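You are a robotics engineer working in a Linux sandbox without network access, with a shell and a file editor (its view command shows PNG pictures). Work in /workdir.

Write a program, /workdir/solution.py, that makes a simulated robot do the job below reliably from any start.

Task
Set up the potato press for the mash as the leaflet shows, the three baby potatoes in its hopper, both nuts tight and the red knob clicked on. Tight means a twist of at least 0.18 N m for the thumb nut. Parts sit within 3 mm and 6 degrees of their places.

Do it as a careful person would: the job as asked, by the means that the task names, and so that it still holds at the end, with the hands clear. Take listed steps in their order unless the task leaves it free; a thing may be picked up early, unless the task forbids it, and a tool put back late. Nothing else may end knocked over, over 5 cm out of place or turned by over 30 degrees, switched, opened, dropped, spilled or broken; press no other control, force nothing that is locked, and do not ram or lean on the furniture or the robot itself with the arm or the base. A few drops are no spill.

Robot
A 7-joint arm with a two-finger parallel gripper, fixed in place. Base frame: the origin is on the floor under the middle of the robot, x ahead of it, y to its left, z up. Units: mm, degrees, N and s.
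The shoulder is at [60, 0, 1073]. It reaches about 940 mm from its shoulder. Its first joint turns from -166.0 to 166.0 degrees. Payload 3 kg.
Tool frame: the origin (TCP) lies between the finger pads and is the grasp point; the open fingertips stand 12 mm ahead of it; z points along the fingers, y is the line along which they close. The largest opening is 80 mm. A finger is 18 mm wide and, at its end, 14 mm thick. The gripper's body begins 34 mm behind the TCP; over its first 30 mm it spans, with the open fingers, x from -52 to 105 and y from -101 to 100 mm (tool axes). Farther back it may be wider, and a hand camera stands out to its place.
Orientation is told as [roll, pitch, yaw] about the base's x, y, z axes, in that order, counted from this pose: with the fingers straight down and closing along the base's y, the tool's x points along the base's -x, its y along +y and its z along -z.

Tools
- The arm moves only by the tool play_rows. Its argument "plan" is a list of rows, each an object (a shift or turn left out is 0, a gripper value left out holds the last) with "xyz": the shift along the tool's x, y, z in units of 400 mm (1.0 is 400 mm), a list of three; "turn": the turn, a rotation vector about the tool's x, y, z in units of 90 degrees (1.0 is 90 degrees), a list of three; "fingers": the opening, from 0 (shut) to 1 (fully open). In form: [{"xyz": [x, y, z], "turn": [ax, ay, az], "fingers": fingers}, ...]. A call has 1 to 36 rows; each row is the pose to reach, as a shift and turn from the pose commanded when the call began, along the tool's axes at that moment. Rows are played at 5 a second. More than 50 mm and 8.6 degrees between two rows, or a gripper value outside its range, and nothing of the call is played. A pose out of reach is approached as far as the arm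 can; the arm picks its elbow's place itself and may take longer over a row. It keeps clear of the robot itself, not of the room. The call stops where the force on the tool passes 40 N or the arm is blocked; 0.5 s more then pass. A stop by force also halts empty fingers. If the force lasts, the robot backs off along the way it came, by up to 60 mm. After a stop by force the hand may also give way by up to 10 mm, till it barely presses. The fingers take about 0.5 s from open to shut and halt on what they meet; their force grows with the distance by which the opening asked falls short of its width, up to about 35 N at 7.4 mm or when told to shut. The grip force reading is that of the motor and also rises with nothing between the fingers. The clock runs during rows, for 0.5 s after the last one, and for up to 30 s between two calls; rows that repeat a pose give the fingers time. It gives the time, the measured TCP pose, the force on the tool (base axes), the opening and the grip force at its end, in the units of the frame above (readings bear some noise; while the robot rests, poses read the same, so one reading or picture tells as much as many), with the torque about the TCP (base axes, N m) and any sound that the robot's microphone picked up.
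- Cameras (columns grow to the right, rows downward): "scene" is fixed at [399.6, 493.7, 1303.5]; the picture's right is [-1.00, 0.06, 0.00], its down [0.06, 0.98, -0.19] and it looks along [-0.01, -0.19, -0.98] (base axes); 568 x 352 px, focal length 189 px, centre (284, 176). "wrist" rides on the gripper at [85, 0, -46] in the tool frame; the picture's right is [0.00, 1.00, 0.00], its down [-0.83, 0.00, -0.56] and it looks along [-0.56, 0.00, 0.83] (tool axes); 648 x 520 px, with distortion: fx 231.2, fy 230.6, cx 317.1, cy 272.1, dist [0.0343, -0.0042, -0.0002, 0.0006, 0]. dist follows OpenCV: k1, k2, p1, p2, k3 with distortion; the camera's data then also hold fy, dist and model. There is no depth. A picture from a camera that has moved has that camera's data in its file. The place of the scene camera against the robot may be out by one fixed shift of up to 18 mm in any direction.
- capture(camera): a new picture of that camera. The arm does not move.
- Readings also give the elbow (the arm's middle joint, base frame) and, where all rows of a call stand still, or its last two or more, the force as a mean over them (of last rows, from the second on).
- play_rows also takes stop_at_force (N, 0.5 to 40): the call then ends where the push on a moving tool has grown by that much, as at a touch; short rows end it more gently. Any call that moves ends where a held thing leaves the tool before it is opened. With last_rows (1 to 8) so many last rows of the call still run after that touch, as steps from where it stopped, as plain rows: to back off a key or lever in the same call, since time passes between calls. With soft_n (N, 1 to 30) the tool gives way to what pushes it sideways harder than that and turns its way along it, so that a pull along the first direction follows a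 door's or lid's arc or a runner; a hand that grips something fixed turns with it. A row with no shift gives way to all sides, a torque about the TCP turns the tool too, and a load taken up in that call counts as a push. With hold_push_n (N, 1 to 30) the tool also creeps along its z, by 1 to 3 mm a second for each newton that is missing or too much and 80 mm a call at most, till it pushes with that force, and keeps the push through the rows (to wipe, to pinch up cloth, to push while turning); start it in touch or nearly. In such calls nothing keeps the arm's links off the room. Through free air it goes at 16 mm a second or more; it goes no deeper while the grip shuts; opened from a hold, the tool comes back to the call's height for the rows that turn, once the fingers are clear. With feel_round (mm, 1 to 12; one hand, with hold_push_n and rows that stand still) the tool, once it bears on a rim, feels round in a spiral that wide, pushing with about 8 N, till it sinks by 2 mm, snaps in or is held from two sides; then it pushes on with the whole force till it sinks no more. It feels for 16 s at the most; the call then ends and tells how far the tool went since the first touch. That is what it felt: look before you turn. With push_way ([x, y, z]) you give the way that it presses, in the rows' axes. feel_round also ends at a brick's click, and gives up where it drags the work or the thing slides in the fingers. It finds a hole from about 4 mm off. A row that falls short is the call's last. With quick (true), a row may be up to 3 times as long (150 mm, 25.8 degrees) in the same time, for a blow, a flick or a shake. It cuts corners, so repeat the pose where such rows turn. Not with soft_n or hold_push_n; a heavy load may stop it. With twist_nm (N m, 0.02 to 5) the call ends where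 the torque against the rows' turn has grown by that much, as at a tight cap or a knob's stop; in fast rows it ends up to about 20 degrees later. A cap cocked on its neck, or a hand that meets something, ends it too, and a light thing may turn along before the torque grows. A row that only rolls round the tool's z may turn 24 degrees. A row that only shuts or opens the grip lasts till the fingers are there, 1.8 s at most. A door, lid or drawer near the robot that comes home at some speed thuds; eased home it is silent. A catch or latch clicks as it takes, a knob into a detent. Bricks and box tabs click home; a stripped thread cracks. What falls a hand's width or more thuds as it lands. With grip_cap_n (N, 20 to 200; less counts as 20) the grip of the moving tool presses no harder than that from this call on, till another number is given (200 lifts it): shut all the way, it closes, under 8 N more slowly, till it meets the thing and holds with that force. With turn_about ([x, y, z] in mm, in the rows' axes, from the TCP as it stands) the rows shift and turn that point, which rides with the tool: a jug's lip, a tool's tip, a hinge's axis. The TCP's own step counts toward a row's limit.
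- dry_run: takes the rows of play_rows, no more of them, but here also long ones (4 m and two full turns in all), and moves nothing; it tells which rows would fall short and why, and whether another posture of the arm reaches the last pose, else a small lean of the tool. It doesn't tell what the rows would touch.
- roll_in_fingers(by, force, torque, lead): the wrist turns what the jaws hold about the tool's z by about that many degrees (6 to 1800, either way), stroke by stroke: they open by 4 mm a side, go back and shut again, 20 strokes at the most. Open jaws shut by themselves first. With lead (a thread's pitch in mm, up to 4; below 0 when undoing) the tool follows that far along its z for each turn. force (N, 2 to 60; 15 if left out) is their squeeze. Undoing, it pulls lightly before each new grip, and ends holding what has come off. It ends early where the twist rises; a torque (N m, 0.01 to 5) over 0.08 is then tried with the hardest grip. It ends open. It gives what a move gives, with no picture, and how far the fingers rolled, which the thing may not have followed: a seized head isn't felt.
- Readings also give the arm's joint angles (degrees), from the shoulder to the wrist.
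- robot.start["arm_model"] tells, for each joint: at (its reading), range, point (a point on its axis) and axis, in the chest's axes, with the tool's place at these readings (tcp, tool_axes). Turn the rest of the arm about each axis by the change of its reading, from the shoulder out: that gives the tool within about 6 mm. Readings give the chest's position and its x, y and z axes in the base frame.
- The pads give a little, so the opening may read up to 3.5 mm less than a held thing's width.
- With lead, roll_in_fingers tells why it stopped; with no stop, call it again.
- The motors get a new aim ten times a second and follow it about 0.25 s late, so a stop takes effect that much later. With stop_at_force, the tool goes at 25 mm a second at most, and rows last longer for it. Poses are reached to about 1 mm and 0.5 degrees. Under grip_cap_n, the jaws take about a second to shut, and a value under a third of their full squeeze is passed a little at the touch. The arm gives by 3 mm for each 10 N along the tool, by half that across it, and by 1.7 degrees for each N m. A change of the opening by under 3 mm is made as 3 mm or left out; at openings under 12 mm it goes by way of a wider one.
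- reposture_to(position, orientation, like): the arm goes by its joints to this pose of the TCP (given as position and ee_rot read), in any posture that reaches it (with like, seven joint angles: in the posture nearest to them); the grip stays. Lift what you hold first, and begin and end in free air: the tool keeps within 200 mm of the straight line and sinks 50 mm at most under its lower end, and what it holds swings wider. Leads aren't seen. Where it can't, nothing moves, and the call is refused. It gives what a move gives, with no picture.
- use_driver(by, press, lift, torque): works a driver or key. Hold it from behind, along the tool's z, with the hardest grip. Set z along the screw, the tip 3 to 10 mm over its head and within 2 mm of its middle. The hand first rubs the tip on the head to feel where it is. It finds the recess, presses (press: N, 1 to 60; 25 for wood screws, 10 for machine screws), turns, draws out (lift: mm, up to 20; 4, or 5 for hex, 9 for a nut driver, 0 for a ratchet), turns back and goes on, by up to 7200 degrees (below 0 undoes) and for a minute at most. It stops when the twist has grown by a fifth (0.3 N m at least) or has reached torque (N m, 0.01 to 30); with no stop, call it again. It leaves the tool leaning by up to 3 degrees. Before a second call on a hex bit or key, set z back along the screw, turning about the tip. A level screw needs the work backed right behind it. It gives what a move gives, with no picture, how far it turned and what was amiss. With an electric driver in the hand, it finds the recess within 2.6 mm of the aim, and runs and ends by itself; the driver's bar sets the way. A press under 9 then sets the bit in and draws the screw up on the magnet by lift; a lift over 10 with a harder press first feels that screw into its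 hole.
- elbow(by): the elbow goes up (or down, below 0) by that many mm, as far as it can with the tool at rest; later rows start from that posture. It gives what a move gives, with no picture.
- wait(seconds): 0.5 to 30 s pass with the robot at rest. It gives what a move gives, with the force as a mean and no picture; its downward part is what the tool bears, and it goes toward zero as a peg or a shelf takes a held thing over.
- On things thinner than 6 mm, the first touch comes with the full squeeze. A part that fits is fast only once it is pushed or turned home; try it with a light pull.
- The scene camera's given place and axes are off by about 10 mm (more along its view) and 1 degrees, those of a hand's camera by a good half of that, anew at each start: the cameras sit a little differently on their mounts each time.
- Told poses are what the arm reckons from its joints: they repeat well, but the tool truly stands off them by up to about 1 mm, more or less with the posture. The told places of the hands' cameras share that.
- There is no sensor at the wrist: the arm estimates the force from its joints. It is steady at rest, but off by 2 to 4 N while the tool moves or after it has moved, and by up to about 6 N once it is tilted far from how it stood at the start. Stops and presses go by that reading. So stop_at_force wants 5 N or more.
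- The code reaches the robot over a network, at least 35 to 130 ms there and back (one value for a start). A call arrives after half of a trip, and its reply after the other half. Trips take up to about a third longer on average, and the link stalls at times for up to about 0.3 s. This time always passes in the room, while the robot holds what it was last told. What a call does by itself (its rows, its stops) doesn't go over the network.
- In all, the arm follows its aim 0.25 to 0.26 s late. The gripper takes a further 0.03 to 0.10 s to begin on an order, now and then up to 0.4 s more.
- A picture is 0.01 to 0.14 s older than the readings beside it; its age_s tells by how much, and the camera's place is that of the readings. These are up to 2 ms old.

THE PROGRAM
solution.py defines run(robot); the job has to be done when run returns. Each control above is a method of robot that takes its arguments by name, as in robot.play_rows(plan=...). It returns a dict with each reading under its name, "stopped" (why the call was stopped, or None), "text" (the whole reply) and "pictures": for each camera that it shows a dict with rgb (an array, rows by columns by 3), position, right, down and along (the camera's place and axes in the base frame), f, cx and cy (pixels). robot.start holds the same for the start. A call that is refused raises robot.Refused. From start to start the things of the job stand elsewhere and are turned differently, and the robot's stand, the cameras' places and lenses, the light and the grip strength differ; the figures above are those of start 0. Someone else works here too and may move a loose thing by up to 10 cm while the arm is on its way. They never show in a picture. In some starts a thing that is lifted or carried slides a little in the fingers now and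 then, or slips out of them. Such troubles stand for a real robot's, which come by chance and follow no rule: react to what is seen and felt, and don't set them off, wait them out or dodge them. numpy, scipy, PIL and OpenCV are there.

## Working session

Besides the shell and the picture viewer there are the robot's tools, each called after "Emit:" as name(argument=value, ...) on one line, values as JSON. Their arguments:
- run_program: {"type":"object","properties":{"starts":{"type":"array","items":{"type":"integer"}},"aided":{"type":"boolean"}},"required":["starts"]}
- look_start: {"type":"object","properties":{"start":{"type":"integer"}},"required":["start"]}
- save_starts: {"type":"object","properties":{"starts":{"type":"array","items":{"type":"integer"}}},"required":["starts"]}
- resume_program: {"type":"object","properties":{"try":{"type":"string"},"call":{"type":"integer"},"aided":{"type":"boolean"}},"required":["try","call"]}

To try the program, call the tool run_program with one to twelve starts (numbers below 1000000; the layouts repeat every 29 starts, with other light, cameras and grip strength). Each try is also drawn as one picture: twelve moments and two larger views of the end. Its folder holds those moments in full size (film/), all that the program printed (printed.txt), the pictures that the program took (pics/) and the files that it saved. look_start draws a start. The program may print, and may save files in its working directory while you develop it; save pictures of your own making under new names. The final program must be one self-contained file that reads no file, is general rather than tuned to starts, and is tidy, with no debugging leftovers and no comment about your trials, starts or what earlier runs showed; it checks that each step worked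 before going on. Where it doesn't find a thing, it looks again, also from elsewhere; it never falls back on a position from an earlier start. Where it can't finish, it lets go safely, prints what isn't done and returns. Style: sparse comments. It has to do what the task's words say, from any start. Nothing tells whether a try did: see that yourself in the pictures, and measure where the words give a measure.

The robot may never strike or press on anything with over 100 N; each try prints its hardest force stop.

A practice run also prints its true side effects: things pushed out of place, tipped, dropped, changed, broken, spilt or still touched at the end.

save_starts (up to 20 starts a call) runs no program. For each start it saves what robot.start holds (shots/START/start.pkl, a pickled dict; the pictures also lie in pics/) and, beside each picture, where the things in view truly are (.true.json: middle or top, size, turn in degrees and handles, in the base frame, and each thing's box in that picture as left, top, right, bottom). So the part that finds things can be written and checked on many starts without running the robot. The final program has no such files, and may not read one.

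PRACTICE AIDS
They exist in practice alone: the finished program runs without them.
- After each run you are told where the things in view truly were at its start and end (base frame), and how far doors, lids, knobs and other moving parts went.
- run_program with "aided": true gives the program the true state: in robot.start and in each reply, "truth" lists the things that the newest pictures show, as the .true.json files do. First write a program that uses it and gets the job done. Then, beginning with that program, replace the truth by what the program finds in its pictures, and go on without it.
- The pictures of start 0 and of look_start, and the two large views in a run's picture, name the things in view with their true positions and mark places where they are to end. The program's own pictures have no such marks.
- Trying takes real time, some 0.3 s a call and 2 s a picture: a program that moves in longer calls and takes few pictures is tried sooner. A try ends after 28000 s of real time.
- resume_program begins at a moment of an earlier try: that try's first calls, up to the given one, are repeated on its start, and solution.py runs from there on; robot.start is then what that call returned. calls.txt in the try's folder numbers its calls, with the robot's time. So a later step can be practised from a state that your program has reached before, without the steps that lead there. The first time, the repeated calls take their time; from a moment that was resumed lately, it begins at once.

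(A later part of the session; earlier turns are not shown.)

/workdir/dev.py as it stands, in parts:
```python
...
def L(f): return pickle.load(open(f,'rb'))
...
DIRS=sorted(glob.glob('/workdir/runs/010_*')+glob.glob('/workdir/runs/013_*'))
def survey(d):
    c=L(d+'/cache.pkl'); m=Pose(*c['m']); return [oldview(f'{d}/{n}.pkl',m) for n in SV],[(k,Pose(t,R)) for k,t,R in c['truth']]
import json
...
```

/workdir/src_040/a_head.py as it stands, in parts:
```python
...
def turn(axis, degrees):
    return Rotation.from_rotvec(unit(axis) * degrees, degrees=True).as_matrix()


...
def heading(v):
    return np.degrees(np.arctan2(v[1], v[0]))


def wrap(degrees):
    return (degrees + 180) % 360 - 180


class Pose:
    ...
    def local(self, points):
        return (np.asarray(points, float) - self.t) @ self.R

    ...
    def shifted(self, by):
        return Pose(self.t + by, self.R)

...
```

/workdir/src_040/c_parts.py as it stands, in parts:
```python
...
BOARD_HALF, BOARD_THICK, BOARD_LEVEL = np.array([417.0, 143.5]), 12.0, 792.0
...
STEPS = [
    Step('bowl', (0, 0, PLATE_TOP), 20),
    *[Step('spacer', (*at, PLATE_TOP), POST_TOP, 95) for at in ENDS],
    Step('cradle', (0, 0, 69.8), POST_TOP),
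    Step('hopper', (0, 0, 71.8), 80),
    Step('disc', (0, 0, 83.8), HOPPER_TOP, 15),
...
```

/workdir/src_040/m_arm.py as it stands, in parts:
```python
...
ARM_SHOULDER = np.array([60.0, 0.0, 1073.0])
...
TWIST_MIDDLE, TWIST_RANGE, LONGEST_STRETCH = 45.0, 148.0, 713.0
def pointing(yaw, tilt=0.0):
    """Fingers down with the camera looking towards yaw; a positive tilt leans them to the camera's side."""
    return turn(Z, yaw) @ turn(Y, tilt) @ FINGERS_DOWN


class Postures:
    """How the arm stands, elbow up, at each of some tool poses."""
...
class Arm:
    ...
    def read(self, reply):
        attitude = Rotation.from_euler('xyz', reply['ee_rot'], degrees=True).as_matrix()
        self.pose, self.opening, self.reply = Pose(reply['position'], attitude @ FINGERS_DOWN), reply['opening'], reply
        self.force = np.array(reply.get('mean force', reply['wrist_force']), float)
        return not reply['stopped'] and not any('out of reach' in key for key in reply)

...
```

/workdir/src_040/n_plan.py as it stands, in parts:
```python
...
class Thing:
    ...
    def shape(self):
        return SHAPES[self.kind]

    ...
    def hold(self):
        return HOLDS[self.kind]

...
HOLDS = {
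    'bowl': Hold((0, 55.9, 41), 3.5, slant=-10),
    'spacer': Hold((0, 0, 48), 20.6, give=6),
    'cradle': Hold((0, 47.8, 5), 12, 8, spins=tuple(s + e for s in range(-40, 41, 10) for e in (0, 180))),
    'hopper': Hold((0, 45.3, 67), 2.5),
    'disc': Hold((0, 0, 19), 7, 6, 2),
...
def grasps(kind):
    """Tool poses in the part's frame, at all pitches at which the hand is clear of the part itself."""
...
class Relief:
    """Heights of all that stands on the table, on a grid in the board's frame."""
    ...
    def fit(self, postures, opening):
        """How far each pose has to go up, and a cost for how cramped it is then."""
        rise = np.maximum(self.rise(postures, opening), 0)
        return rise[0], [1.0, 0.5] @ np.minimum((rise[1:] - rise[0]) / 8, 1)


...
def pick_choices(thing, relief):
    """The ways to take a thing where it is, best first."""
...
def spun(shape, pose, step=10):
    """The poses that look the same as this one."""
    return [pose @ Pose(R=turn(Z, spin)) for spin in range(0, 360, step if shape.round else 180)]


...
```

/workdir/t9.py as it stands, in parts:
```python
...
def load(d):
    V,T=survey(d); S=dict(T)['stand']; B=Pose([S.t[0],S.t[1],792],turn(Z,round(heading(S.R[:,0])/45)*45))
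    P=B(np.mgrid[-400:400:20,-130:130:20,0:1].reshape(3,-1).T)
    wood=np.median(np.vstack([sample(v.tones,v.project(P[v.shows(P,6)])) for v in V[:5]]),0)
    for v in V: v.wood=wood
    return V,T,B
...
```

```bash
cd /workdir && ls runs/041_start244 runs/041_start244/pics runs/041_start244/film | tr '\n' ' '; python3 -c "
import json
d=json.load(open('shots/12/pics/000_scene.true.json'))
for t in (d if isinstance(d,list) else d.get('things',d)): print(t)
"
```

```text
runs/041_start244: calls.txt film film.png pics printed.txt solution.py  runs/041_start244/film: 00_0s.png 01_26s.png 02_98s.png 03_124s.png 04_172s.png 05_216s.png 06_322s.png 07_398s.png 08_495s.png 09_626s.png 10_907s.png 11_1050s.png  runs/041_start244/pics: 000_scene.json 000_scene.png 000_wrist.json 000_wrist.png 002_wrist.json 002_wrist.png 006_wrist.json 006_wrist.png 008_wrist.json 008_wrist.png 011_wrist.json 011_wrist.png 013_wrist.json 013_wrist.png 016_wrist.json 016_wrist.png 018_wrist.json 018_wrist.png 021_wrist.json 021_wrist.png 023_wrist.json 023_wrist.png 026_wrist.json 026_wrist.png 028_wrist.json 028_wrist.png 031_wrist.json 031_wrist.png 036_wrist.json 036_wrist.png 040_wrist.json 040_wrist.png 045_wrist.json 045_wrist.png 054_wrist.json 054_wrist.png 059_wrist.json 059_wrist.png 062_wrist.json 062_wrist.png 066_wrist.json 066_wrist.png 070_wrist.json 070_wrist.png 072_wrist.json 072_wrist.png 076_wrist.json 076_wrist.png 080_wrist.json 080_wrist.png 086_wrist.json 086_wrist.png 090_wrist.json 090_wrist.png 093_wrist.json 093_wrist.png 096_wrist.json 096_wrist.png 100_wrist.json 100_wrist.png 104_wrist.json 104_wrist.png 110_wrist.json 110_wrist.png 114_wrist.json 114_wrist.png 117_wrist.json 117_wrist.png 120_wrist.json 120_wrist.png 124_wrist.json 124_wrist.png 128_wrist.json 128_wrist.png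 136_wrist.json 136_wrist.png 140_wrist.json 140_wrist.png 143_wrist.json 143_wrist.png 147_wrist.json 147_wrist.png 150_wrist.json 150_wrist.png 154_wrist.json 154_wrist.png 160_wrist.json 160_wrist.png 163_wrist.json 163_wrist.png 166_wrist.json 166_wrist.png 170_wrist.json 170_wrist.png 174_wrist.json 174_wrist.png 182_wrist.json 182_wrist.png 186_wrist.json 186_wrist.png 191_wrist.json 191_wrist.png 196_wrist.json 196_wrist.png 237_wrist.json 237_wrist.png 243_wrist.json 243_wrist.png 270_wrist.json 270_wrist.png 274_wrist.json 274_wrist.png 309_wrist.json 309_wrist.png 312_wrist.json 312_wrist.png 316_wrist.json 316_wrist.png 321_wrist.json 321_wrist.png 329_wrist.json 329_wrist.png 331_wrist.json 331_wrist.png 334_wrist.json 334_wrist.png 337_wrist.json 337_wrist.png 341_wrist.json 341_wrist.png 347_wrist.json 347_wrist.png 352_wrist.json 352_wrist.png 355_wrist.json 355_wrist.png 358_wrist.json 358_wrist.png 360_wrist.json 360_wrist.png 364_wrist.json 364_wrist.png 368_wrist.json 368_wrist.png 373_wrist.json 373_wrist.png 378_wrist.json 378_wrist.png 381_wrist.json 381_wrist.png 385_wrist.json 385_wrist.png 388_wrist.json 388_wrist.png 392_wrist.json 392_wrist.png 399_wrist.json 399_wrist.png 440_wrist.json 440_wrist.png 445_wrist.json 445_wrist.png 449_wrist.json 449_wrist.png 454_wrist.json 454_wrist.png 456_wrist.json 456_wrist.png 458_wrist.json 458_wrist.png 460_wrist.json 460_wrist.png 462_wrist.json 462_wrist.png 466_wrist.json 466_wrist.png 471_wrist.json 471_wrist.png 475_wrist.json 475_wrist.png 480_wrist.json 480_wrist.png 484_wrist.json 484_wrist.png 486_wrist.json 486_wrist.png 489_wrist.json 489_wrist.png 494_wrist.json 494_wrist.png 496_wrist.json 496_wrist.png 498_wrist.json 498_wrist.png 500_wrist.json 500_wrist.png 502_wrist.json 502_wrist.png 507_wrist.json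 507_wrist.png 513_wrist.json 513_wrist.png 517_wrist.json 517_wrist.png 519_wrist.json 519_wrist.png 521_wrist.json 521_wrist.png 525_wrist.json 525_wrist.png 527_wrist.json 527_wrist.png 532_wrist.json 532_wrist.png 534_wrist.json 534_wrist.png 538_wrist.json 538_wrist.png 542_wrist.json 542_wrist.png 545_wrist.json 545_wrist.png 548_wrist.json 548_wrist.png 553_wrist.json 553_wrist.png 557_wrist.json 557_wrist.png 559_wrist.json 559_wrist.png 561_wrist.json 561_wrist.png 563_wrist.json 563_wrist.png 569_wrist.json 569_wrist.png 574_wrist.json 574_wrist.png 578_wrist.json 578_wrist.png 580_wrist.json 580_wrist.png 582_wrist.json 582_wrist.png 586_wrist.json 586_wrist.png 588_wrist.json 588_wrist.png {'name': 'catch bowl', 'centre': [296.0, 783.0, 815.0], 'size': [118.0, 115.0, 47.0], 'yaw': -45.0, 'tilt': 0, 'foot_top_z': [792.0, 839.0], 'box': [324, 302, 385, 352]}
{'name': 'black spacer', 'centre': [450.0, 366.0, 820.0], 'size': [21.0, 21.0, 56.0], 'yaw': 6.0, 'tilt': 0, 'foot_top_z': [792.0, 848.0], 'box': [230, 152, 243, 168]}
{'name': 'black spacer', 'centre': [520.0, 299.0, 820.0], 'size': [21.0, 21.0, 56.0], 'yaw': 149.0, 'tilt': 0, 'foot_top_z': [792.0, 848.0], 'box': [196, 133, 211, 150]}
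{'name': 'hopper cradle', 'centre': [699.0, 395.0, 797.0], 'size': [179.0, 108.0, 10.0], 'yaw': -45.0, 'tilt': 0, 'foot_top_z': [792.0, 802.0], 'box': [107, 176, 170, 221]}
{'name': 'steel hopper', 'centre': [405.0, 681.0, 829.0], 'size': [93.0, 93.0, 74.0], 'yaw': -45.0, 'tilt': 0, 'foot_top_z': [792.0, 866.0], 'box': [262, 270, 311, 322]}
{'name': 'ricing disc', 'centre': [144.0, 684.0, 804.0], 'size': [84.0, 84.0, 25.0], 'yaw': -128.0, 'tilt': 0, 'foot_top_z': [792.0, 817.0], 'box': [382, 244, 420, 284]}
{'name': 'boiled baby potato', 'centre': [237.0, 598.0, 806.0], 'size': [37.0, 32.0, 32.0], 'yaw': -47.0, 'tilt': 35, 'foot_top_z': [779.0, 832.0], 'box': [342, 228, 358, 243]}
{'name': 'boiled baby potato', 'centre': [321.0, 605.0, 806.0], 'size': [37.0, 32.0, 32.0], 'yaw': 23.0, 'tilt': 35, 'foot_top_z': [779.0, 832.0], 'box': [308, 239, 324, 255]}
{'name': 'boiled baby potato', 'centre': [317.0, 542.0, 806.0], 'size': [37.0, 32.0, 32.0], 'yaw': 92.0, 'tilt': 35, 'foot_top_z': [779.0, 832.0], 'box': [302, 211, 316, 227]}
{'name': 'plunger', 'centre': [762.0, 246.0, 838.0], 'size': [84.0, 84.0, 92.0], 'yaw': -45.0, 'tilt': 0, 'foot_top_z': [792.0, 884.0], 'box': [82, 130, 125, 164]}
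{'name': 'cross bar', 'centre': [616.0, 326.0, 798.0], 'size': [176.0, 36.0, 12.0], 'yaw': -45.0, 'tilt': 0, 'foot_top_z': [792.0, 804.0], 'box': [139, 144, 199, 184]}
{'name': 'guide bush', 'centre': [603.0, 243.0, 801.0], 'size': [30.0, 30.0, 19.0], 'yaw': -45.0, 'tilt': 0, 'foot_top_z': [792.0, 811.0], 'box': [162, 125, 176, 137]}
{'name': 'thumb nut', 'centre': [873.0, 227.0, 787.0], 'size': [27.0, 27.0, 14.0], 'yaw': -107.0, 'tilt': 0, 'foot_top_z': [780.0, 794.0], 'box': [58, 146, 71, 158]}
{'name': 'thumb nut', 'centre': [757.0, 98.0, 787.0], 'size': [27.0, 27.0, 14.0], 'yaw': 150.0, 'tilt': 0, 'foot_top_z': [780.0, 794.0], 'box': [102, 94, 115, 105]}
{'name': 'palm knob', 'centre': [797.0, 146.0, 793.0], 'size': [42.0, 42.0, 26.0], 'yaw': 128.0, 'tilt': 0, 'foot_top_z': [780.0, 806.0], 'box': [84, 110, 104, 127]}
{'name': 'press stand', 'centre': [494.0, 494.0, 881.0], 'size': [190.0, 135.0, 179.0], 'yaw': -45.0, 'tilt': 0, 'foot_top_z': [792.0, 971.0], 'box': [176, 174, 280, 265]}
```

View /workdir/runs/041_start244/film/11_1050s.png

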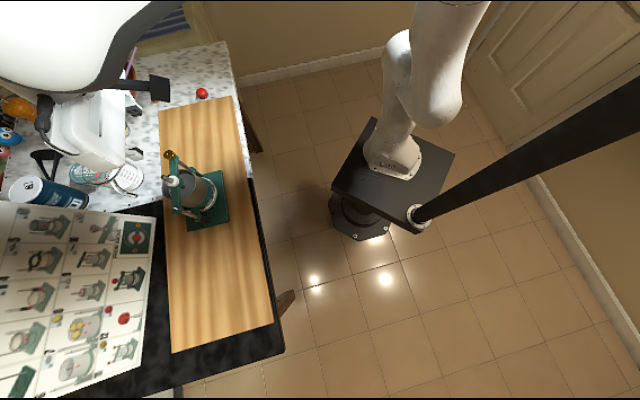

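```bash
cd /workdir && cat > t_reach.py <<'E'
exec(open('dev.py').read())
import json
def board_of(n):
    d=json.load(open(f'shots/{n}/pics/000_scene.true.json'))
    d=d if isinstance(d,list) else d['things']
    try:
        w=json.load(open(f'shots/{n}/pics/000_wrist.true.json')); w=w if isinstance(w,list) else w['things']
    except Exception: w=[]
    s=[t for t in d+w if t['name']=='press stand'][0]
    c=np.array(s['centre']); az=heading(c-ARM_SHOULDER)
    yaw=min([s['yaw'],s['yaw']+180],key=lambda y:abs(wrap(y+90-az)))
    return Pose([c[0],c[1],s['foot_top_z'][0]],turn(Z,yaw)),d+w
if __name__=='__main__':
    for n in range(29):
        b,d=board_of(n)
        sh=b.local(ARM_SHOULDER)
        us=[b.local(t['centre'])[:2].round() for t in d if t['name'] in('thumb nut','palm knob')]
        print(n,b.t,round(heading(b.R[:,1])),'shoulder',sh.round(),sorted(set(map(tuple,us))))
E
python3 t_reach.py | sed 's/np.float64//g'
```

```text
0 [564. 423. 792.] 45 shoulder [ -57. -655.  281.] [((318.0), (-100.0)), ((366.0), (112.0)), ((446.0), (-88.0))]Traceback (most recent call last):
  File "/workdir/t_reach.py", line 15, in <module>
    b,d=board_of(n)
        ~~~~~~~~^^^
  File "/workdir/t_reach.py", line 9, in board_of
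    s=[t for t in d+w if t['name']=='press stand'][0]
      ~~~~~~~~~~~~~~~~~~~~~~~~~~~~~~~~~~~~~~~~~~~~^^^
IndexError: list index out of range
```

```bash
cd /workdir && python3 - <<'E' | sed 's/np.float64//g'
src=open('t_reach.py').read().split("if __name__")[0]
exec(src)
for n in range(40):
    try: b,d=board_of(n)
    except Exception as e: print(n,'none'); continue
    sh=b.local(ARM_SHOULDER)
    us=[b.local(t['centre'])[:2].round() for t in d if t['name'] in('thumb nut','palm knob')]
    print(n,b.t,round(heading(b.R[:,1])),'shoulder',sh.round(),sorted(set(map(tuple,us))))
E
```

```text
0 [564. 423. 792.] 45 shoulder [ -57. -655.  281.] [((318.0), (-100.0)), ((366.0), (112.0)), ((446.0), (-88.0))]
1 none
2 [748. 100. 792.] 0 shoulder [ 100. -688.  281.] [((318.0), (-100.0)), ((429.0), (-124.0)), ((477.0), (28.0))]
3 none
4 none
5 [352. 494. 792.] 45 shoulder [ 143. -556.  281.] [((365.0), (112.0)), ((432.0), (-145.0)), ((477.0), (-23.0))]
6 [423. 423. 792.] 45 shoulder [  42. -556.  281.] [((317.0), (-100.0)), ((378.0), (-100.0)), ((460.0), (33.0))]
7 none
8 [423. 494. 792.] 45 shoulder [  93. -606.  281.] [((318.0), (-100.0)), ((365.0), (112.0)), ((444.0), (-96.0))]
9 [458. 388. 792.] 45 shoulder [  -7. -556.  281.] [((460.0), (43.0)), ((461.0), (-48.0)), ((465.0), (-124.0))]
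10 [423. 494. 792.] 45 shoulder [  93. -606.  281.] [((365.0), (112.0)), ((466.0), (83.0)), ((467.0), (-62.0))]
11 none
12 [494. 494. 792.] 45 shoulder [  42. -656.  281.] [((457.0), (79.0)), ((460.0), (-32.0)), ((466.0), (-94.0))]
13 [493. 423. 792.] 45 shoulder [  -7. -605.  281.] [((366.0), (112.0)), ((378.0), (-100.0)), ((477.0), (18.0))]
14 [423. 423. 792.] 45 shoulder [  42. -556.  281.] [((365.0), (112.0)), ((436.0), (-132.0)), ((457.0), (-64.0))]
15 [423. 423. 792.] 45 shoulder [  42. -556.  281.] [((89.0), (-136.0)), ((365.0), (112.0)), ((449.0), (69.0))]
16 [493. 423. 792.] 45 shoulder [  -7. -605.  281.] [((366.0), (112.0)), ((378.0), (-100.0)), ((465.0), (-25.0))]
17 [529. 458. 792.] 45 shoulder [  -8. -655.  281.] [((317.0), (-100.0)), ((438.0), (-144.0)), ((472.0), (-63.0))]
18 none
19 [423. 423. 792.] 45 shoulder [  42. -556.  281.] [((365.0), (112.0)), ((452.0), (-78.0)), ((465.0), (-3.0))]
20 [458. 388. 792.] 45 shoulder [  -7. -556.  281.] [((318.0), (-100.0)), ((378.0), (-100.0)), ((457.0), (27.0))]
21 none
22 none
23 [423. 423. 792.] 45 shoulder [  42. -556.  281.] [((317.0), (-100.0)), ((462.0), (-68.0)), ((472.0), (62.0))]
24 [423. 423. 792.] 45 shoulder [  42. -556.  281.] [((378.0), (-100.0)), ((467.0), (37.0)), ((468.0), (-72.0))]
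25 none
26 none
27 none
28 none
29 [564. 423. 792.] 45 shoulder [ -57. -655.  281.] [((317.0), (-100.0)), ((365.0), (112.0)), ((446.0), (-88.0))]
30 [458. 387. 792.] 45 shoulder [  -8. -555.  281.] [((317.0), (-100.0)), ((364.0), (112.0)), ((464.0), (-106.0))]
31 none
32 [458. 458. 792.] 45 shoulder [  42. -605.  281.] [((365.0), (112.0)), ((449.0), (-23.0)), ((462.0), (-88.0))]
33 [698. -50. 792.] 0 shoulder [ -50. -638.  281.] [((318.0), (-100.0)), ((378.0), (-100.0)), ((452.0), (-98.0))]
34 [352. 494. 792.] 45 shoulder [ 143. -556.  281.] [((365.0), (112.0)), ((432.0), (-145.0)), ((477.0), (-23.0))]
35 [423. 423. 792.] 45 shoulder [  42. -556.  281.] [((317.0), (-100.0)), ((378.0), (-100.0)), ((460.0), (33.0))]
36 [529. 458. 792.] 45 shoulder [  -8. -655.  281.] [((364.0), (112.0)), ((432.0), (-127.0)), ((454.0), (11.0))]
37 none
38 none
39 [423. 494. 792.] 45 shoulder [  93. -606.  281.] [((365.0), (112.0)), ((466.0), (83.0)), ((467.0), (-62.0))]
```

```bash
cd /workdir && python3 - <<'E'
import cv2,glob,numpy as np
ims=[]
for s in (234,236,238,240,242,244):
    fs=sorted(glob.glob(f'runs/041_start{s}/pics/*_wrist.png'))
    im=cv2.imread(fs[2]); cv2.putText(im,str(s),(5,20),0,0.7,(0,255,255),2); ims.append(im)
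cv2.imwrite('v/a.png',np.vstack([np.hstack(ims[:3]),np.hstack(ims[3:])]))
E
```

```text
(no output)
```

View /workdir/v/a.png

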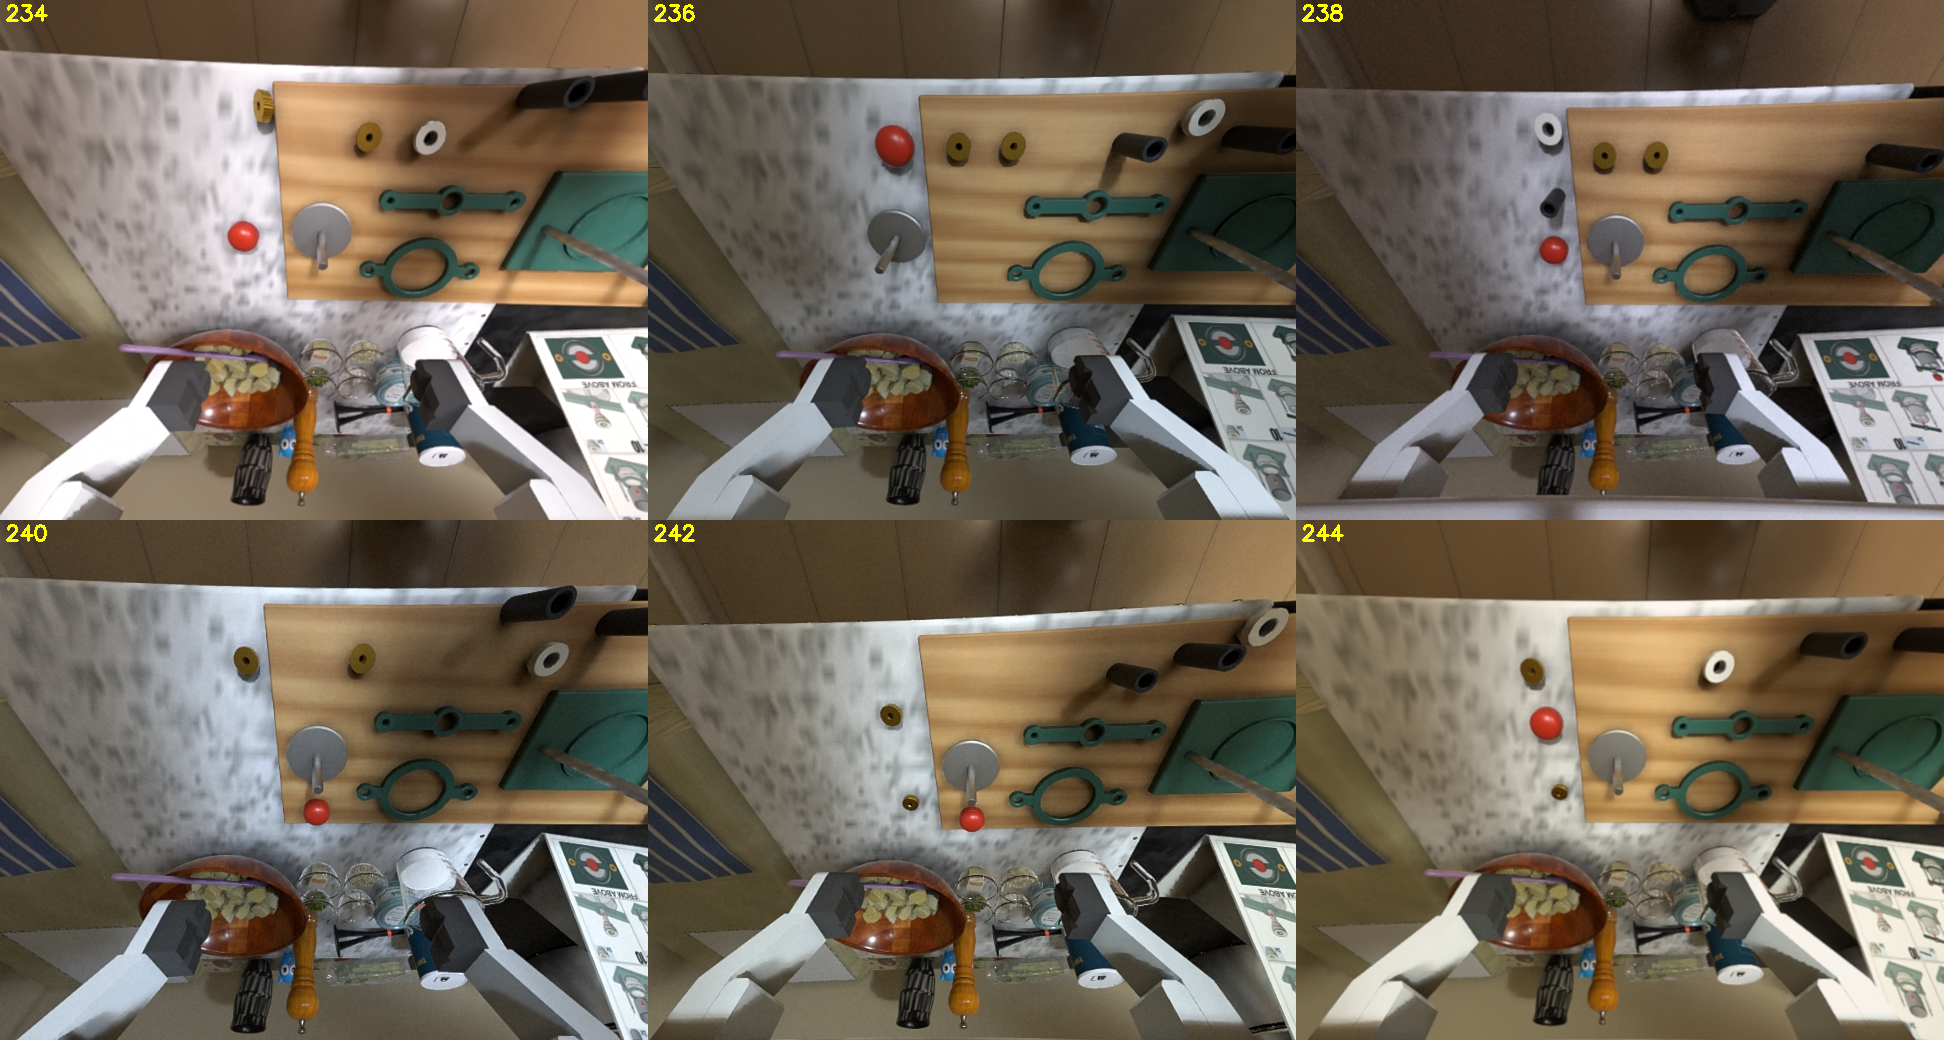

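```bash
cd /workdir && cat > t_r2.py <<'E'
exec(open('t_reach.py').read().split("if __name__")[0])
b,d=board_of(12)
for uv in [(457,79),(470,120),(475,135),(481,155)]:
    th=Thing('nut',Pose(b((*uv,-12))))
    tools=[(th.pose@t).shifted(th.hold.above*Z) for t in grasps('nut')]
    P=Postures(tools)
    ok=(abs(P.twist)<TWIST_RANGE)&(P.lean<68)
    k=np.where(ok,P.stretch,9999).argmin()
    print(uv,'dist',np.linalg.norm(th.middle-ARM_SHOULDER).round(),'least stretch',P.stretch[k].round(),'lean',P.lean[k].round(),'n fine',P.fine.sum(),'choices',len(pick_choices(th,Relief(b,[]))))
E
python3 t_r2.py; sed -n '300,345p' runs/041_start244/calls.txt | cut -c1-200
```

```text
(457, 79) dist 891.0 least stretch 663.0 lean 65.0 n fine 142 choices 24
(470, 120) dist 931.0 least stretch 704.0 lean 48.0 n fine 54 choices 0
(475, 135) dist 946.0 least stretch 719.0 lean 48.0 n fine 0 choices 0
(481, 155) dist 965.0 least stretch 738.0 lean 48.0 n fine 0 choices 0
300 513.7 s play_rows
301 513.9 s capture
302 515.2 s play_rows
303 517.2 s play_rows
304 518.2 s play_rows
305 518.4 s capture
306 520.3 s play_rows
307 522.2 s play_rows
308 524.3 s play_rows
309 525.5 s play_rows
310 525.6 s capture
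311 527.5 s play_rows
312 530.0 s play_rows
313 532.2 s play_rows
314 534.8 s play_rows
315 534.9 s capture
316 536.5 s play_rows
317 538.3 s play_rows
318 538.5 s capture
319 539.9 s play_rows
320 544.7 s play_rows
321 544.9 s capture
322 548.8 s play_rows
323 549.0 s capture
324 563.6 s play_rows
325 565.9 s play_rows
326 566.0 s capture
327 566.9 s play_rows
328 569.0 s play_rows
329 570.0 s play_rows
330 570.1 s capture
331 572.1 s play_rows
332 574.0 s play_rows
333 576.2 s play_rows
334 577.4 s play_rows
335 577.6 s capture
336 579.4 s play_rows
337 581.8 s play_rows
338 584.0 s play_rows
339 586.5 s play_rows
340 586.6 s capture
341 588.4 s play_rows
342 590.3 s play_rows
343 590.4 s capture
344 591.4 s play_rows
345 594.0 s play_rows
```

```bash
cd /workdir && cat > t_when.py <<'E'
import cv2,glob,json,numpy as np
d='runs/041_start244'
A=np.array([873,227,787.]);B=np.array([943,263,787.])
ims=[]
for f in sorted(glob.glob(d+'/pics/*_wrist.png')):
    j=json.load(open(f[:-4]+'.json'))
    p=(A+B)/2-np.array(j['position']); z=p@np.array(j['along'])
    if z<50: continue
    x=p@np.array(j['right'])/z*j['f']+j['cx']; y=p@np.array(j['down'])/z*j['f']+j['cy']
    if not(20<x<628 and 20<y<500): continue
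    im=cv2.imread(f)
    for P,c in((A,(0,255,0)),(B,(255,0,255))):
        q=P-np.array(j['position']); zz=q@np.array(j['along'])
        cv2.circle(im,(int(q@np.array(j['right'])/zz*j['f']+j['cx']),int(q@np.array(j['down'])/zz*j['f']+j['cy'])),int(5500/zz),c,1)
    h=max(30,100*j['f']/z); k=90/h
    M=np.array([[k,0,90-k*x],[0,k,90-k*y]])
    c=cv2.warpAffine(im,M,(180,180),flags=cv2.INTER_CUBIC); cv2.putText(c,f[-13:-10],(2,14),0,0.5,(0,255,255),1); ims.append(c)
print(len(ims))
ims=ims[:50]
while len(ims)%10: ims.append(ims[0]*0)
cv2.imwrite('v/a.png',np.vstack([np.hstack(ims[i:i+10]) for i in range(0,len(ims),10)]))
E
python3 t_when.py
```

```text
50
```

View /workdir/v/a.png

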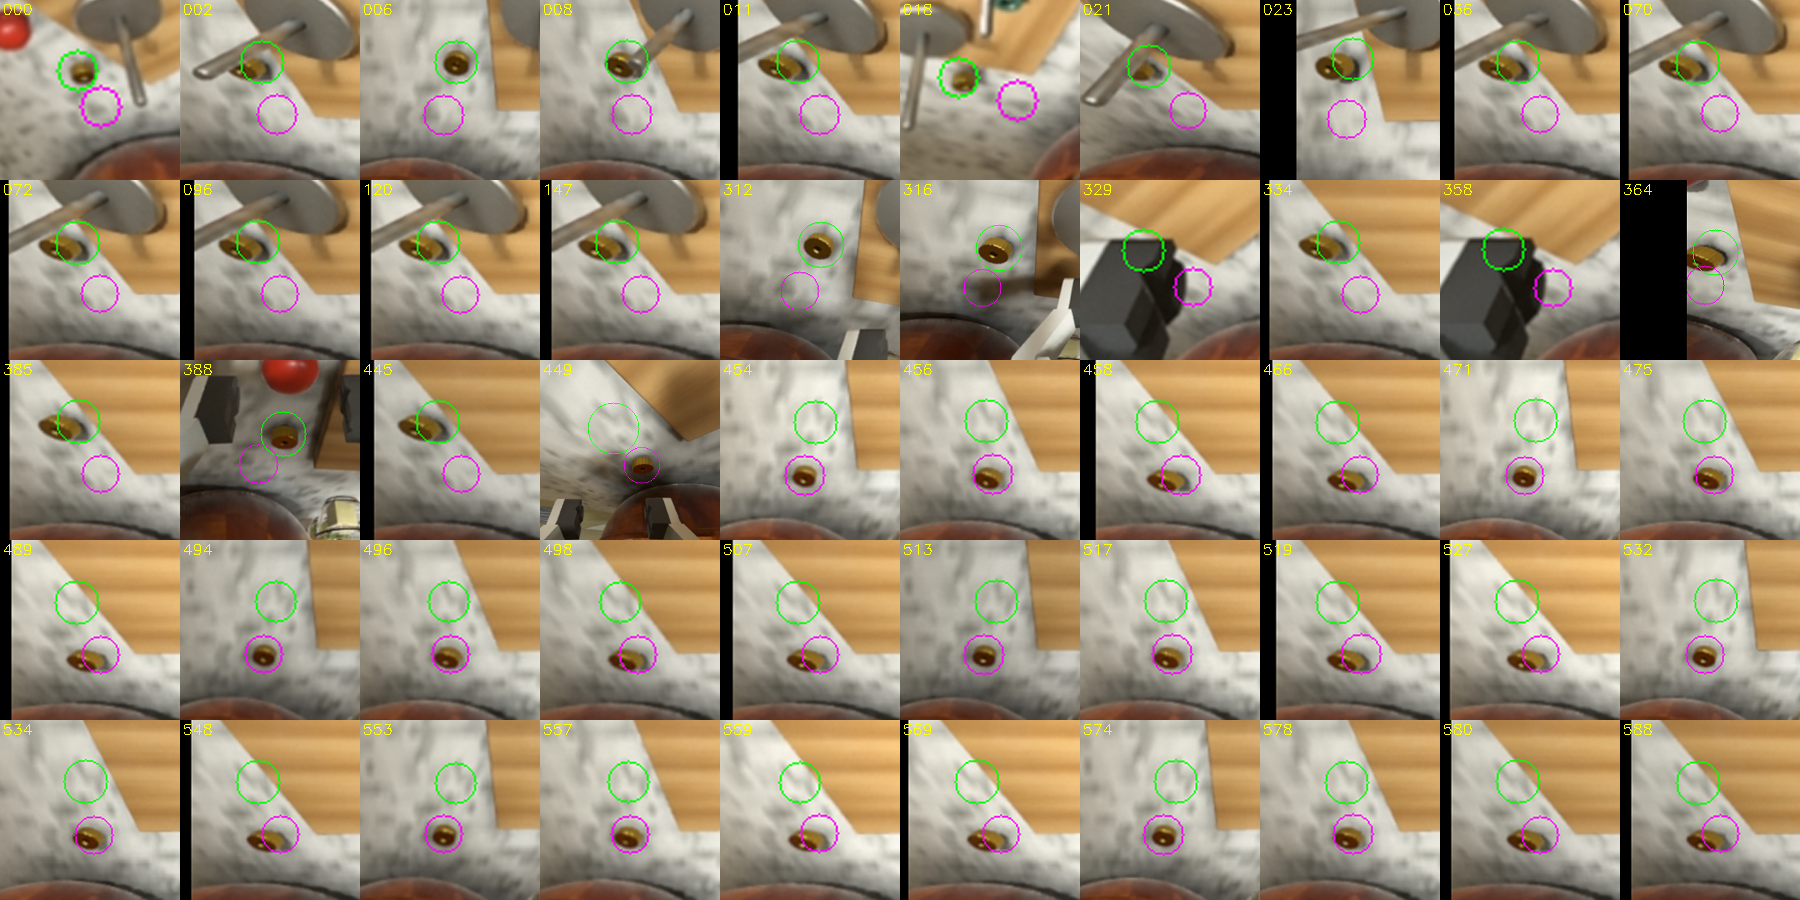

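```bash
cd /workdir && cat src/c_parts.py && nproc && cat > t_moved.py <<'E'
exec(open('dev.py').read())
from multiprocessing import Pool
def one(d):
    c=L(d+'/cache.pkl'); T=[Thing(k,Pose(t,R)) for k,t,R in c['truth']]
    st=[t for t in T if t.kind=='stand'][0]; az=heading(st.pose.t-ARM_SHOULDER)
    board=min(spun(st.shape,st.pose),key=lambda p:abs(wrap(heading(p.R[:,1])-az)))
    order=[s.kind for s in STEPS]; rng=np.random.default_rng(1); out=[]
    for th in T:
        if th.kind=='stand': continue
        first=order.index(th.kind)
        rest=[t for t in T if t is not th and (t.kind=='stand' or order.index(t.kind)>=first)]+[Thing(s.kind,board@Pose(s.seat),True) for s in STEPS[:first]]
        rel=Relief(board,rest); tree=cKDTree(np.vstack([t.pose(t.shape.points) for t in rest])[:,:2])
        for _ in range(12):
            a=rng.uniform(0,360); r=rng.uniform(40,100)
            m=Thing(th.kind,th.pose.shifted(turn(Z,a)@X*r))
            pts=board.local(m.pose(m.shape.points)); inside=(abs(pts[:,0])<BOARD_HALF[0])&(abs(pts[:,1])<BOARD_HALF[1])
            on_board=board.local(th.pose.t)[2]>-5
            u,v,_=board.local(m.pose.t)
            if on_board and not(abs(u)<BOARD_HALF[0]-8 and abs(v)<BOARD_HALF[1]-8): continue
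            if not on_board and (inside.any() or v<-160 or v>170): continue
            if tree.query(m.pose(m.shape.points)[:,:2])[0].min()<10: continue
            tools=[(m.pose@t).shifted(m.hold.above*Z) for t in grasps(m.kind)]
            dist=np.linalg.norm(m.middle-ARM_SHOULDER)
            out.append((th.kind,round(u),round(v),round(dist),int(Postures(tools).fine.any()),len(pick_choices(m,rel))))
    return out
if __name__=='__main__':
    with Pool() as p: R=sum(p.map(one,DIRS),[])
    pickle.dump(R,open('moved.pkl','wb'))
    print(len(DIRS),len(R),'no choice',sum(r[5]==0 for r in R),'unreachable',sum(r[4]==0 for r in R))
    for r in sorted(r for r in R if r[5]==0): print(r)
E
time python3 t_moved.py
```

```text
# Sizes in mm. Heights on the stand count from the board.
POST_X, PLATE_TOP, HOPPER_TOP, POST_STEP, POST_TOP = 76.0, 13.8, 146.0, 157.3, 178.4
BOARD_HALF, BOARD_THICK, BOARD_LEVEL = np.array([417.0, 143.5]), 12.0, 792.0
ENDS = ((POST_X, 0), (-POST_X, 0))
POST = [(0, 12.6), (5.3, 12.6), (5.3, POST_STEP), (2.9, POST_STEP), (2.9, POST_TOP - 0.5), (2.4, POST_TOP), (0, POST_TOP)]

SHAPES = {
    'stand': Shape([block(93.9, 66.3, 0, 12.6)] + [Solid(POST, at) for at in ENDS], 'green', 4, False),
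    'bowl': Shape([Solid([(0, 0), (38, 0), (41, 5), (55.7, 30), (58.6, 47), (55.5, 47), (52.6, 31), (37, 5), (0, 5)])],
                  'white', 5),
    'spacer': Shape([tube(6.4, 10.3, 0, 56)], 'black', 2.5),
    'cradle': Shape([tube(41.8, 53.8, 0, 10)] + [tube(6.8, 13.3, 0, 10, at) for at in ENDS]
                    + [block(7, 8.5, 0, 10, (x, 0)) for x in (-59, 59)], 'green', 3, False),
    'hopper': Shape([Solid([(36, 0), (40, 0), (40, 8), (46.4, 8), (46.4, 74.2), (44.2, 74.2), (44.2, 12), (36, 12)])],
                    'dull steel', 4),
    'disc': Shape([Solid([(0, 0), (42, 0), (42, 3), (3.5, 3), (3.5, 25), (0, 25)])], 'steel', 3),
    'potato': Shape([Solid([(16 * np.sin(a), 14.5 - 14.5 * np.cos(a)) for a in np.linspace(0, np.pi, 11)], oval=(1.14, 0.97))],
                    'potato', 3, False),
    'plunger': Shape([Solid([(0, 0), (41.9, 0), (41.9, 8.4), (41, 9.2), (6, 9.2), (6, 90.4), (4.3, 92.1), (0, 92.1)])],
                     'steel', 3),
    'bar': Shape([tube(11.5, 18, 0, 11.6)] + [tube(3.3, 12, 0, 11.6, at) for at in ENDS]
                 + [block(27, 8.8, 0, 11.6, (x, 0)) for x in (-41, 41)], 'green', 3, False),
    'bush': Shape([Solid([(6.5, 0), (9.6, 0), (9.6, 10.5), (15, 10.5), (15, 19), (6.5, 19)])], 'white', 2),
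    'nut': Shape([Solid([(3, 0), (7.3, 0), (7.3, 4.4), (13.2, 4.4), (13.2, 14.1), (3, 14.1)])], 'brass', 2),
    'knob': Shape([Solid([(6, 0), (20.4, 0), (20.8, 13.3), (18.9, 19), (14.7, 23), (7, 26), (0, 26.5), (0, 14), (6, 14)])],
                  'red', 2.5),
}
ROD = Shape([Solid([(0, 40), (6, 40), (6, 90.4), (4.3, 92.1), (0, 92.1)])], 'steel', 1.5)

# Lowest and highest tones (see `tones`), counted from those of the wooden board.
USUAL_WOOD = np.array([0.0, -0.39, 4.77])
COLOURS = {
    'white': ((-0.06, 0.17, -0.4), (0.06, 0.5, 1.2)),
    'black': ((-0.08, -0.05, -3.0), (0.1, 0.55, -0.55)),
    'steel': ((-0.05, 0.17, -0.8), (0.07, 0.47, 1.1)),
    'dull steel': ((-0.05, -0.1, -1.5), (0.08, 0.45, -0.15)),
    'potato': ((-0.24, -0.35, -1.5), (-0.09, 0.12, 0.8)),
    'brass': ((-0.65, -1.4, -2.0), (-0.17, -0.35, 0.3)),
    'red': ((0.4, -0.3, -1.6), (1.4, 0.5, 0.6)),
    'green': ((-0.85, 0.08, -2.0), (-0.25, 0.42, 0.3)),
}

# How many there are of each part, in the order of searching, and the least match that counts as seeing it.
PARTS = {'cradle': 1, 'bar': 1, 'knob': 1, 'nut': 2, 'potato': 3, 'bowl': 1, 'plunger': 1, 'disc': 1, 'hopper': 1,
         'spacer': 2, 'bush': 1}
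LEAST_MATCH = {'stand': 0.3, 'cradle': 0.38, 'bar': 0.38, 'knob': 0.35, 'nut': 0.22, 'potato': 0.2, 'bowl': 0.35,
               'plunger': 0.38, 'disc': 0.33, 'hopper': 0.24, 'spacer': 0.35, 'bush': 0.36}


@dataclass(eq=False)
class Step:
    """Where a part's underside belongs, from which height it threads in, and how far it may slide there by itself."""
    kind: str
    seat: tuple
    entry: float
    fall: float = 3.0

    @property
    def number(self):
        """How many parts of its kind are in place after this step."""
        return sum(step.kind == self.kind for step in STEPS[:STEPS.index(self) + 1])


FASTENERS, ON_ROD, EASILY_UPSET = ('nut', 'knob'), ('bar', 'bush', 'knob'), ('bush', 'nut', 'knob')
TIGHT, PITCH = 0.18, 1.0
STEPS = [
    Step('bowl', (0, 0, PLATE_TOP), 20),
    *[Step('spacer', (*at, PLATE_TOP), POST_TOP, 95) for at in ENDS],
    Step('cradle', (0, 0, 69.8), POST_TOP),
    Step('hopper', (0, 0, 71.8), 80),
    Step('disc', (0, 0, 83.8), HOPPER_TOP, 15),
    *[Step('potato', (0, 0, 87), HOPPER_TOP, 62) for _ in range(3)],
    Step('plunger', (0, 0, 116.5), HOPPER_TOP),
    Step('bar', (0, 0, POST_STEP), 210),
    Step('bush', (0, 0, 158.4), 210),
    *[Step('nut', (*at, 169), POST_TOP, 12) for at in ENDS],
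    Step('knob', (0, 0, 199), 210, 12),
]
2
15 1115 no choice 21 unreachable 7
('bush', -1, 132, 836, 1, 0)
('bush', 46, 100, 809, 1, 0)
('knob', 280, 132, 899, 1, 0)
('knob', 439, 99, 814, 1, 0)
('knob', 445, 135, 846, 1, 0)
('knob', 447, 110, 827, 1, 0)
('knob', 448, 129, 976, 0, 0)
('knob', 449, 105, 958, 0, 0)
('knob', 450, 127, 842, 1, 0)
('knob', 452, 122, 972, 0, 0)
('knob', 555, 18, 954, 0, 0)
('nut', 4, 118, 773, 1, 0)
('nut', 14, 99, 756, 1, 0)
('nut', 29, -93, 537, 1, 0)
('nut', 377, -112, 699, 1, 0)
('nut', 405, -82, 735, 1, 0)
('nut', 406, -84, 735, 1, 0)
('nut', 511, 110, 929, 1, 0)
('plunger', 487, 68, 951, 0, 0)
('plunger', 495, 104, 954, 0, 0)
('plunger', 496, 114, 991, 0, 0)
real	2m30.454s
user	4m16.938s
sys	0m23.899s
```

```bash
cd /workdir && grep -n "def hand_boxes" -B2 -A16 src/*.py | cut -d- -f3- | cut -c1-170; cat > t_drop.py <<'E'
exec(open('dev.py').read())
board=Pose([494,494,792],turn(Z,-45))
rel=Relief(board,[Thing('stand',board,True)]+[Thing(s.kind,board@Pose(s.seat),True) for s in STEPS[:6]])
hold=HOLDS['potato']
for a in (0,30,60,90,150,180,210,270):
    row=[]
    for pitch in (-35,-20,-10,0,10,20,28,35,48):
        best=(999,0)
        tools=[board@Pose((0,0,87))@Pose(turn(Z,a)@(23*Y))@Pose(np.add(hold.at,hold.above*Z),pointing(y,pitch)) for y in range(0,360,10)]
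        P=Postures(tools); r,c=rel.fit(P,41)
        P2=Postures([t.shifted(Z*x) for t,x in zip(tools,r)])
        r=np.where(P2.fine,r,999); row.append(f'{pitch}:{r.min():.0f}@{r.argmin()*10}')
    print(a,*row)
E
python3 t_drop.py
```

```text
# ---------------------------------------------------------------- pictures

src/d_view.py:3:def hand_boxes(opening):
    """The hand as boxes (middle, half sides) in the tool frame; the first four are the fingers."""
    boxes = [((0, s * (opening / 2 + y), z), half)
             for y, z, half in ((7, 1, (9, 7, 11)), (16, -22, (10.5, 11, 13))) for s in (1, -1)]
    boxes += [((0, 0, -45), (23, 103, 11)), ((0, 0, -82), (32, 104, 26)), ((-40, 0, -56), (12, 18, 19)),
              ((92, 0, -54), (17, 15, 17)), ((55, 0, -76), (25, 6, 16)), ((0, 0, -150), (44, 44, 45)),
              ((0, -60, -132), (24, 30, 24))]
    return np.array(boxes, float)


def sample(image, px):
    px = np.asarray(px, np.float32)
    flat = px.reshape(-1, px.shape[-2], 2)
    out = cv2.remap(image, flat, None, cv2.INTER_LINEAR, borderMode=cv2.BORDER_REPLICATE)
    return out.reshape(px.shape[:-1] + image.shape[2:])


0 -35:58@40 -20:56@90 -10:55@90 0:56@0 10:55@270 20:56@270 28:56@270 35:58@10 48:61@170
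30 -35:56@120 -20:55@120 -10:55@120 0:56@0 10:57@0 20:58@0 28:58@0 35:58@0 48:58@20
60 -35:56@150 -20:55@150 -10:55@150 0:56@0 10:57@0 20:58@0 28:58@0 35:56@330 48:58@30
90 -35:58@20 -20:58@10 -10:57@0 0:56@0 10:55@0 20:56@0 28:56@0 35:58@0 48:60@20
150 -35:55@60 -20:55@240 -10:55@240 0:56@0 10:55@60 20:55@60 28:56@60 35:55@240 48:60@30
180 -35:58@20 -20:56@270 -10:55@270 0:56@0 10:55@90 20:56@90 28:56@90 35:58@40 48:61@40
210 -35:55@120 -20:58@10 -10:57@0 0:56@0 10:55@120 20:55@120 28:56@120 35:56@120 48:60@140
270 -35:58@20 -20:58@20 -10:57@20 0:56@0 10:55@180 20:56@180 28:56@180 35:58@100 48:60@140
```

```bash
cd /workdir && ls -d runs/039* runs/040* | head -30 | tr '\n' ' '; cat show.sh; for d in runs/039_* runs/040_*; do echo $d; grep -E "^(===== potato|pick|down|potato in|plunger|released)" $d/printed.txt | awk '/===== potato/{f=1} f' | grep -E "^(plunger)" | cut -c1-140 | head -2; done
```

```text
runs/039_start200 runs/039_start212 runs/039_start213 runs/039_start214 runs/039_start215 runs/039_start216 runs/039_start217 runs/039_start218 runs/039_start219 runs/039_start220 runs/039_start221 runs/039_start222 runs/040_start215 runs/040_start223 runs/040_start224 runs/040_start225 runs/040_start226 runs/040_start227 runs/040_start228 runs/040_start229 runs/040_start230 runs/040_start231 runs/040_start232 runs/040_start233 #!/bin/bash
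# show.sh RUN PATTERN N
grep -v -E "\] elbow|found" runs/$1/log.txt | sed -e "s/{'stopped': .*//" -e 's/  */ /g' -e "s/; the commanded pose is now the measured one//g" | grep -m1 -A$3 -E "$2" | cut -c1-${4:-150}
runs/039_start200
runs/039_start212
runs/039_start213
runs/039_start214
runs/039_start215
runs/039_start216
runs/039_start217
runs/039_start218
runs/039_start219
runs/039_start220
runs/039_start221
runs/039_start222
runs/040_start215
runs/040_start223
runs/040_start224
runs/040_start225
runs/040_start226
runs/040_start227
runs/040_start228
runs/040_start229
runs/040_start230
runs/040_start231
runs/040_start232
runs/040_start233
```

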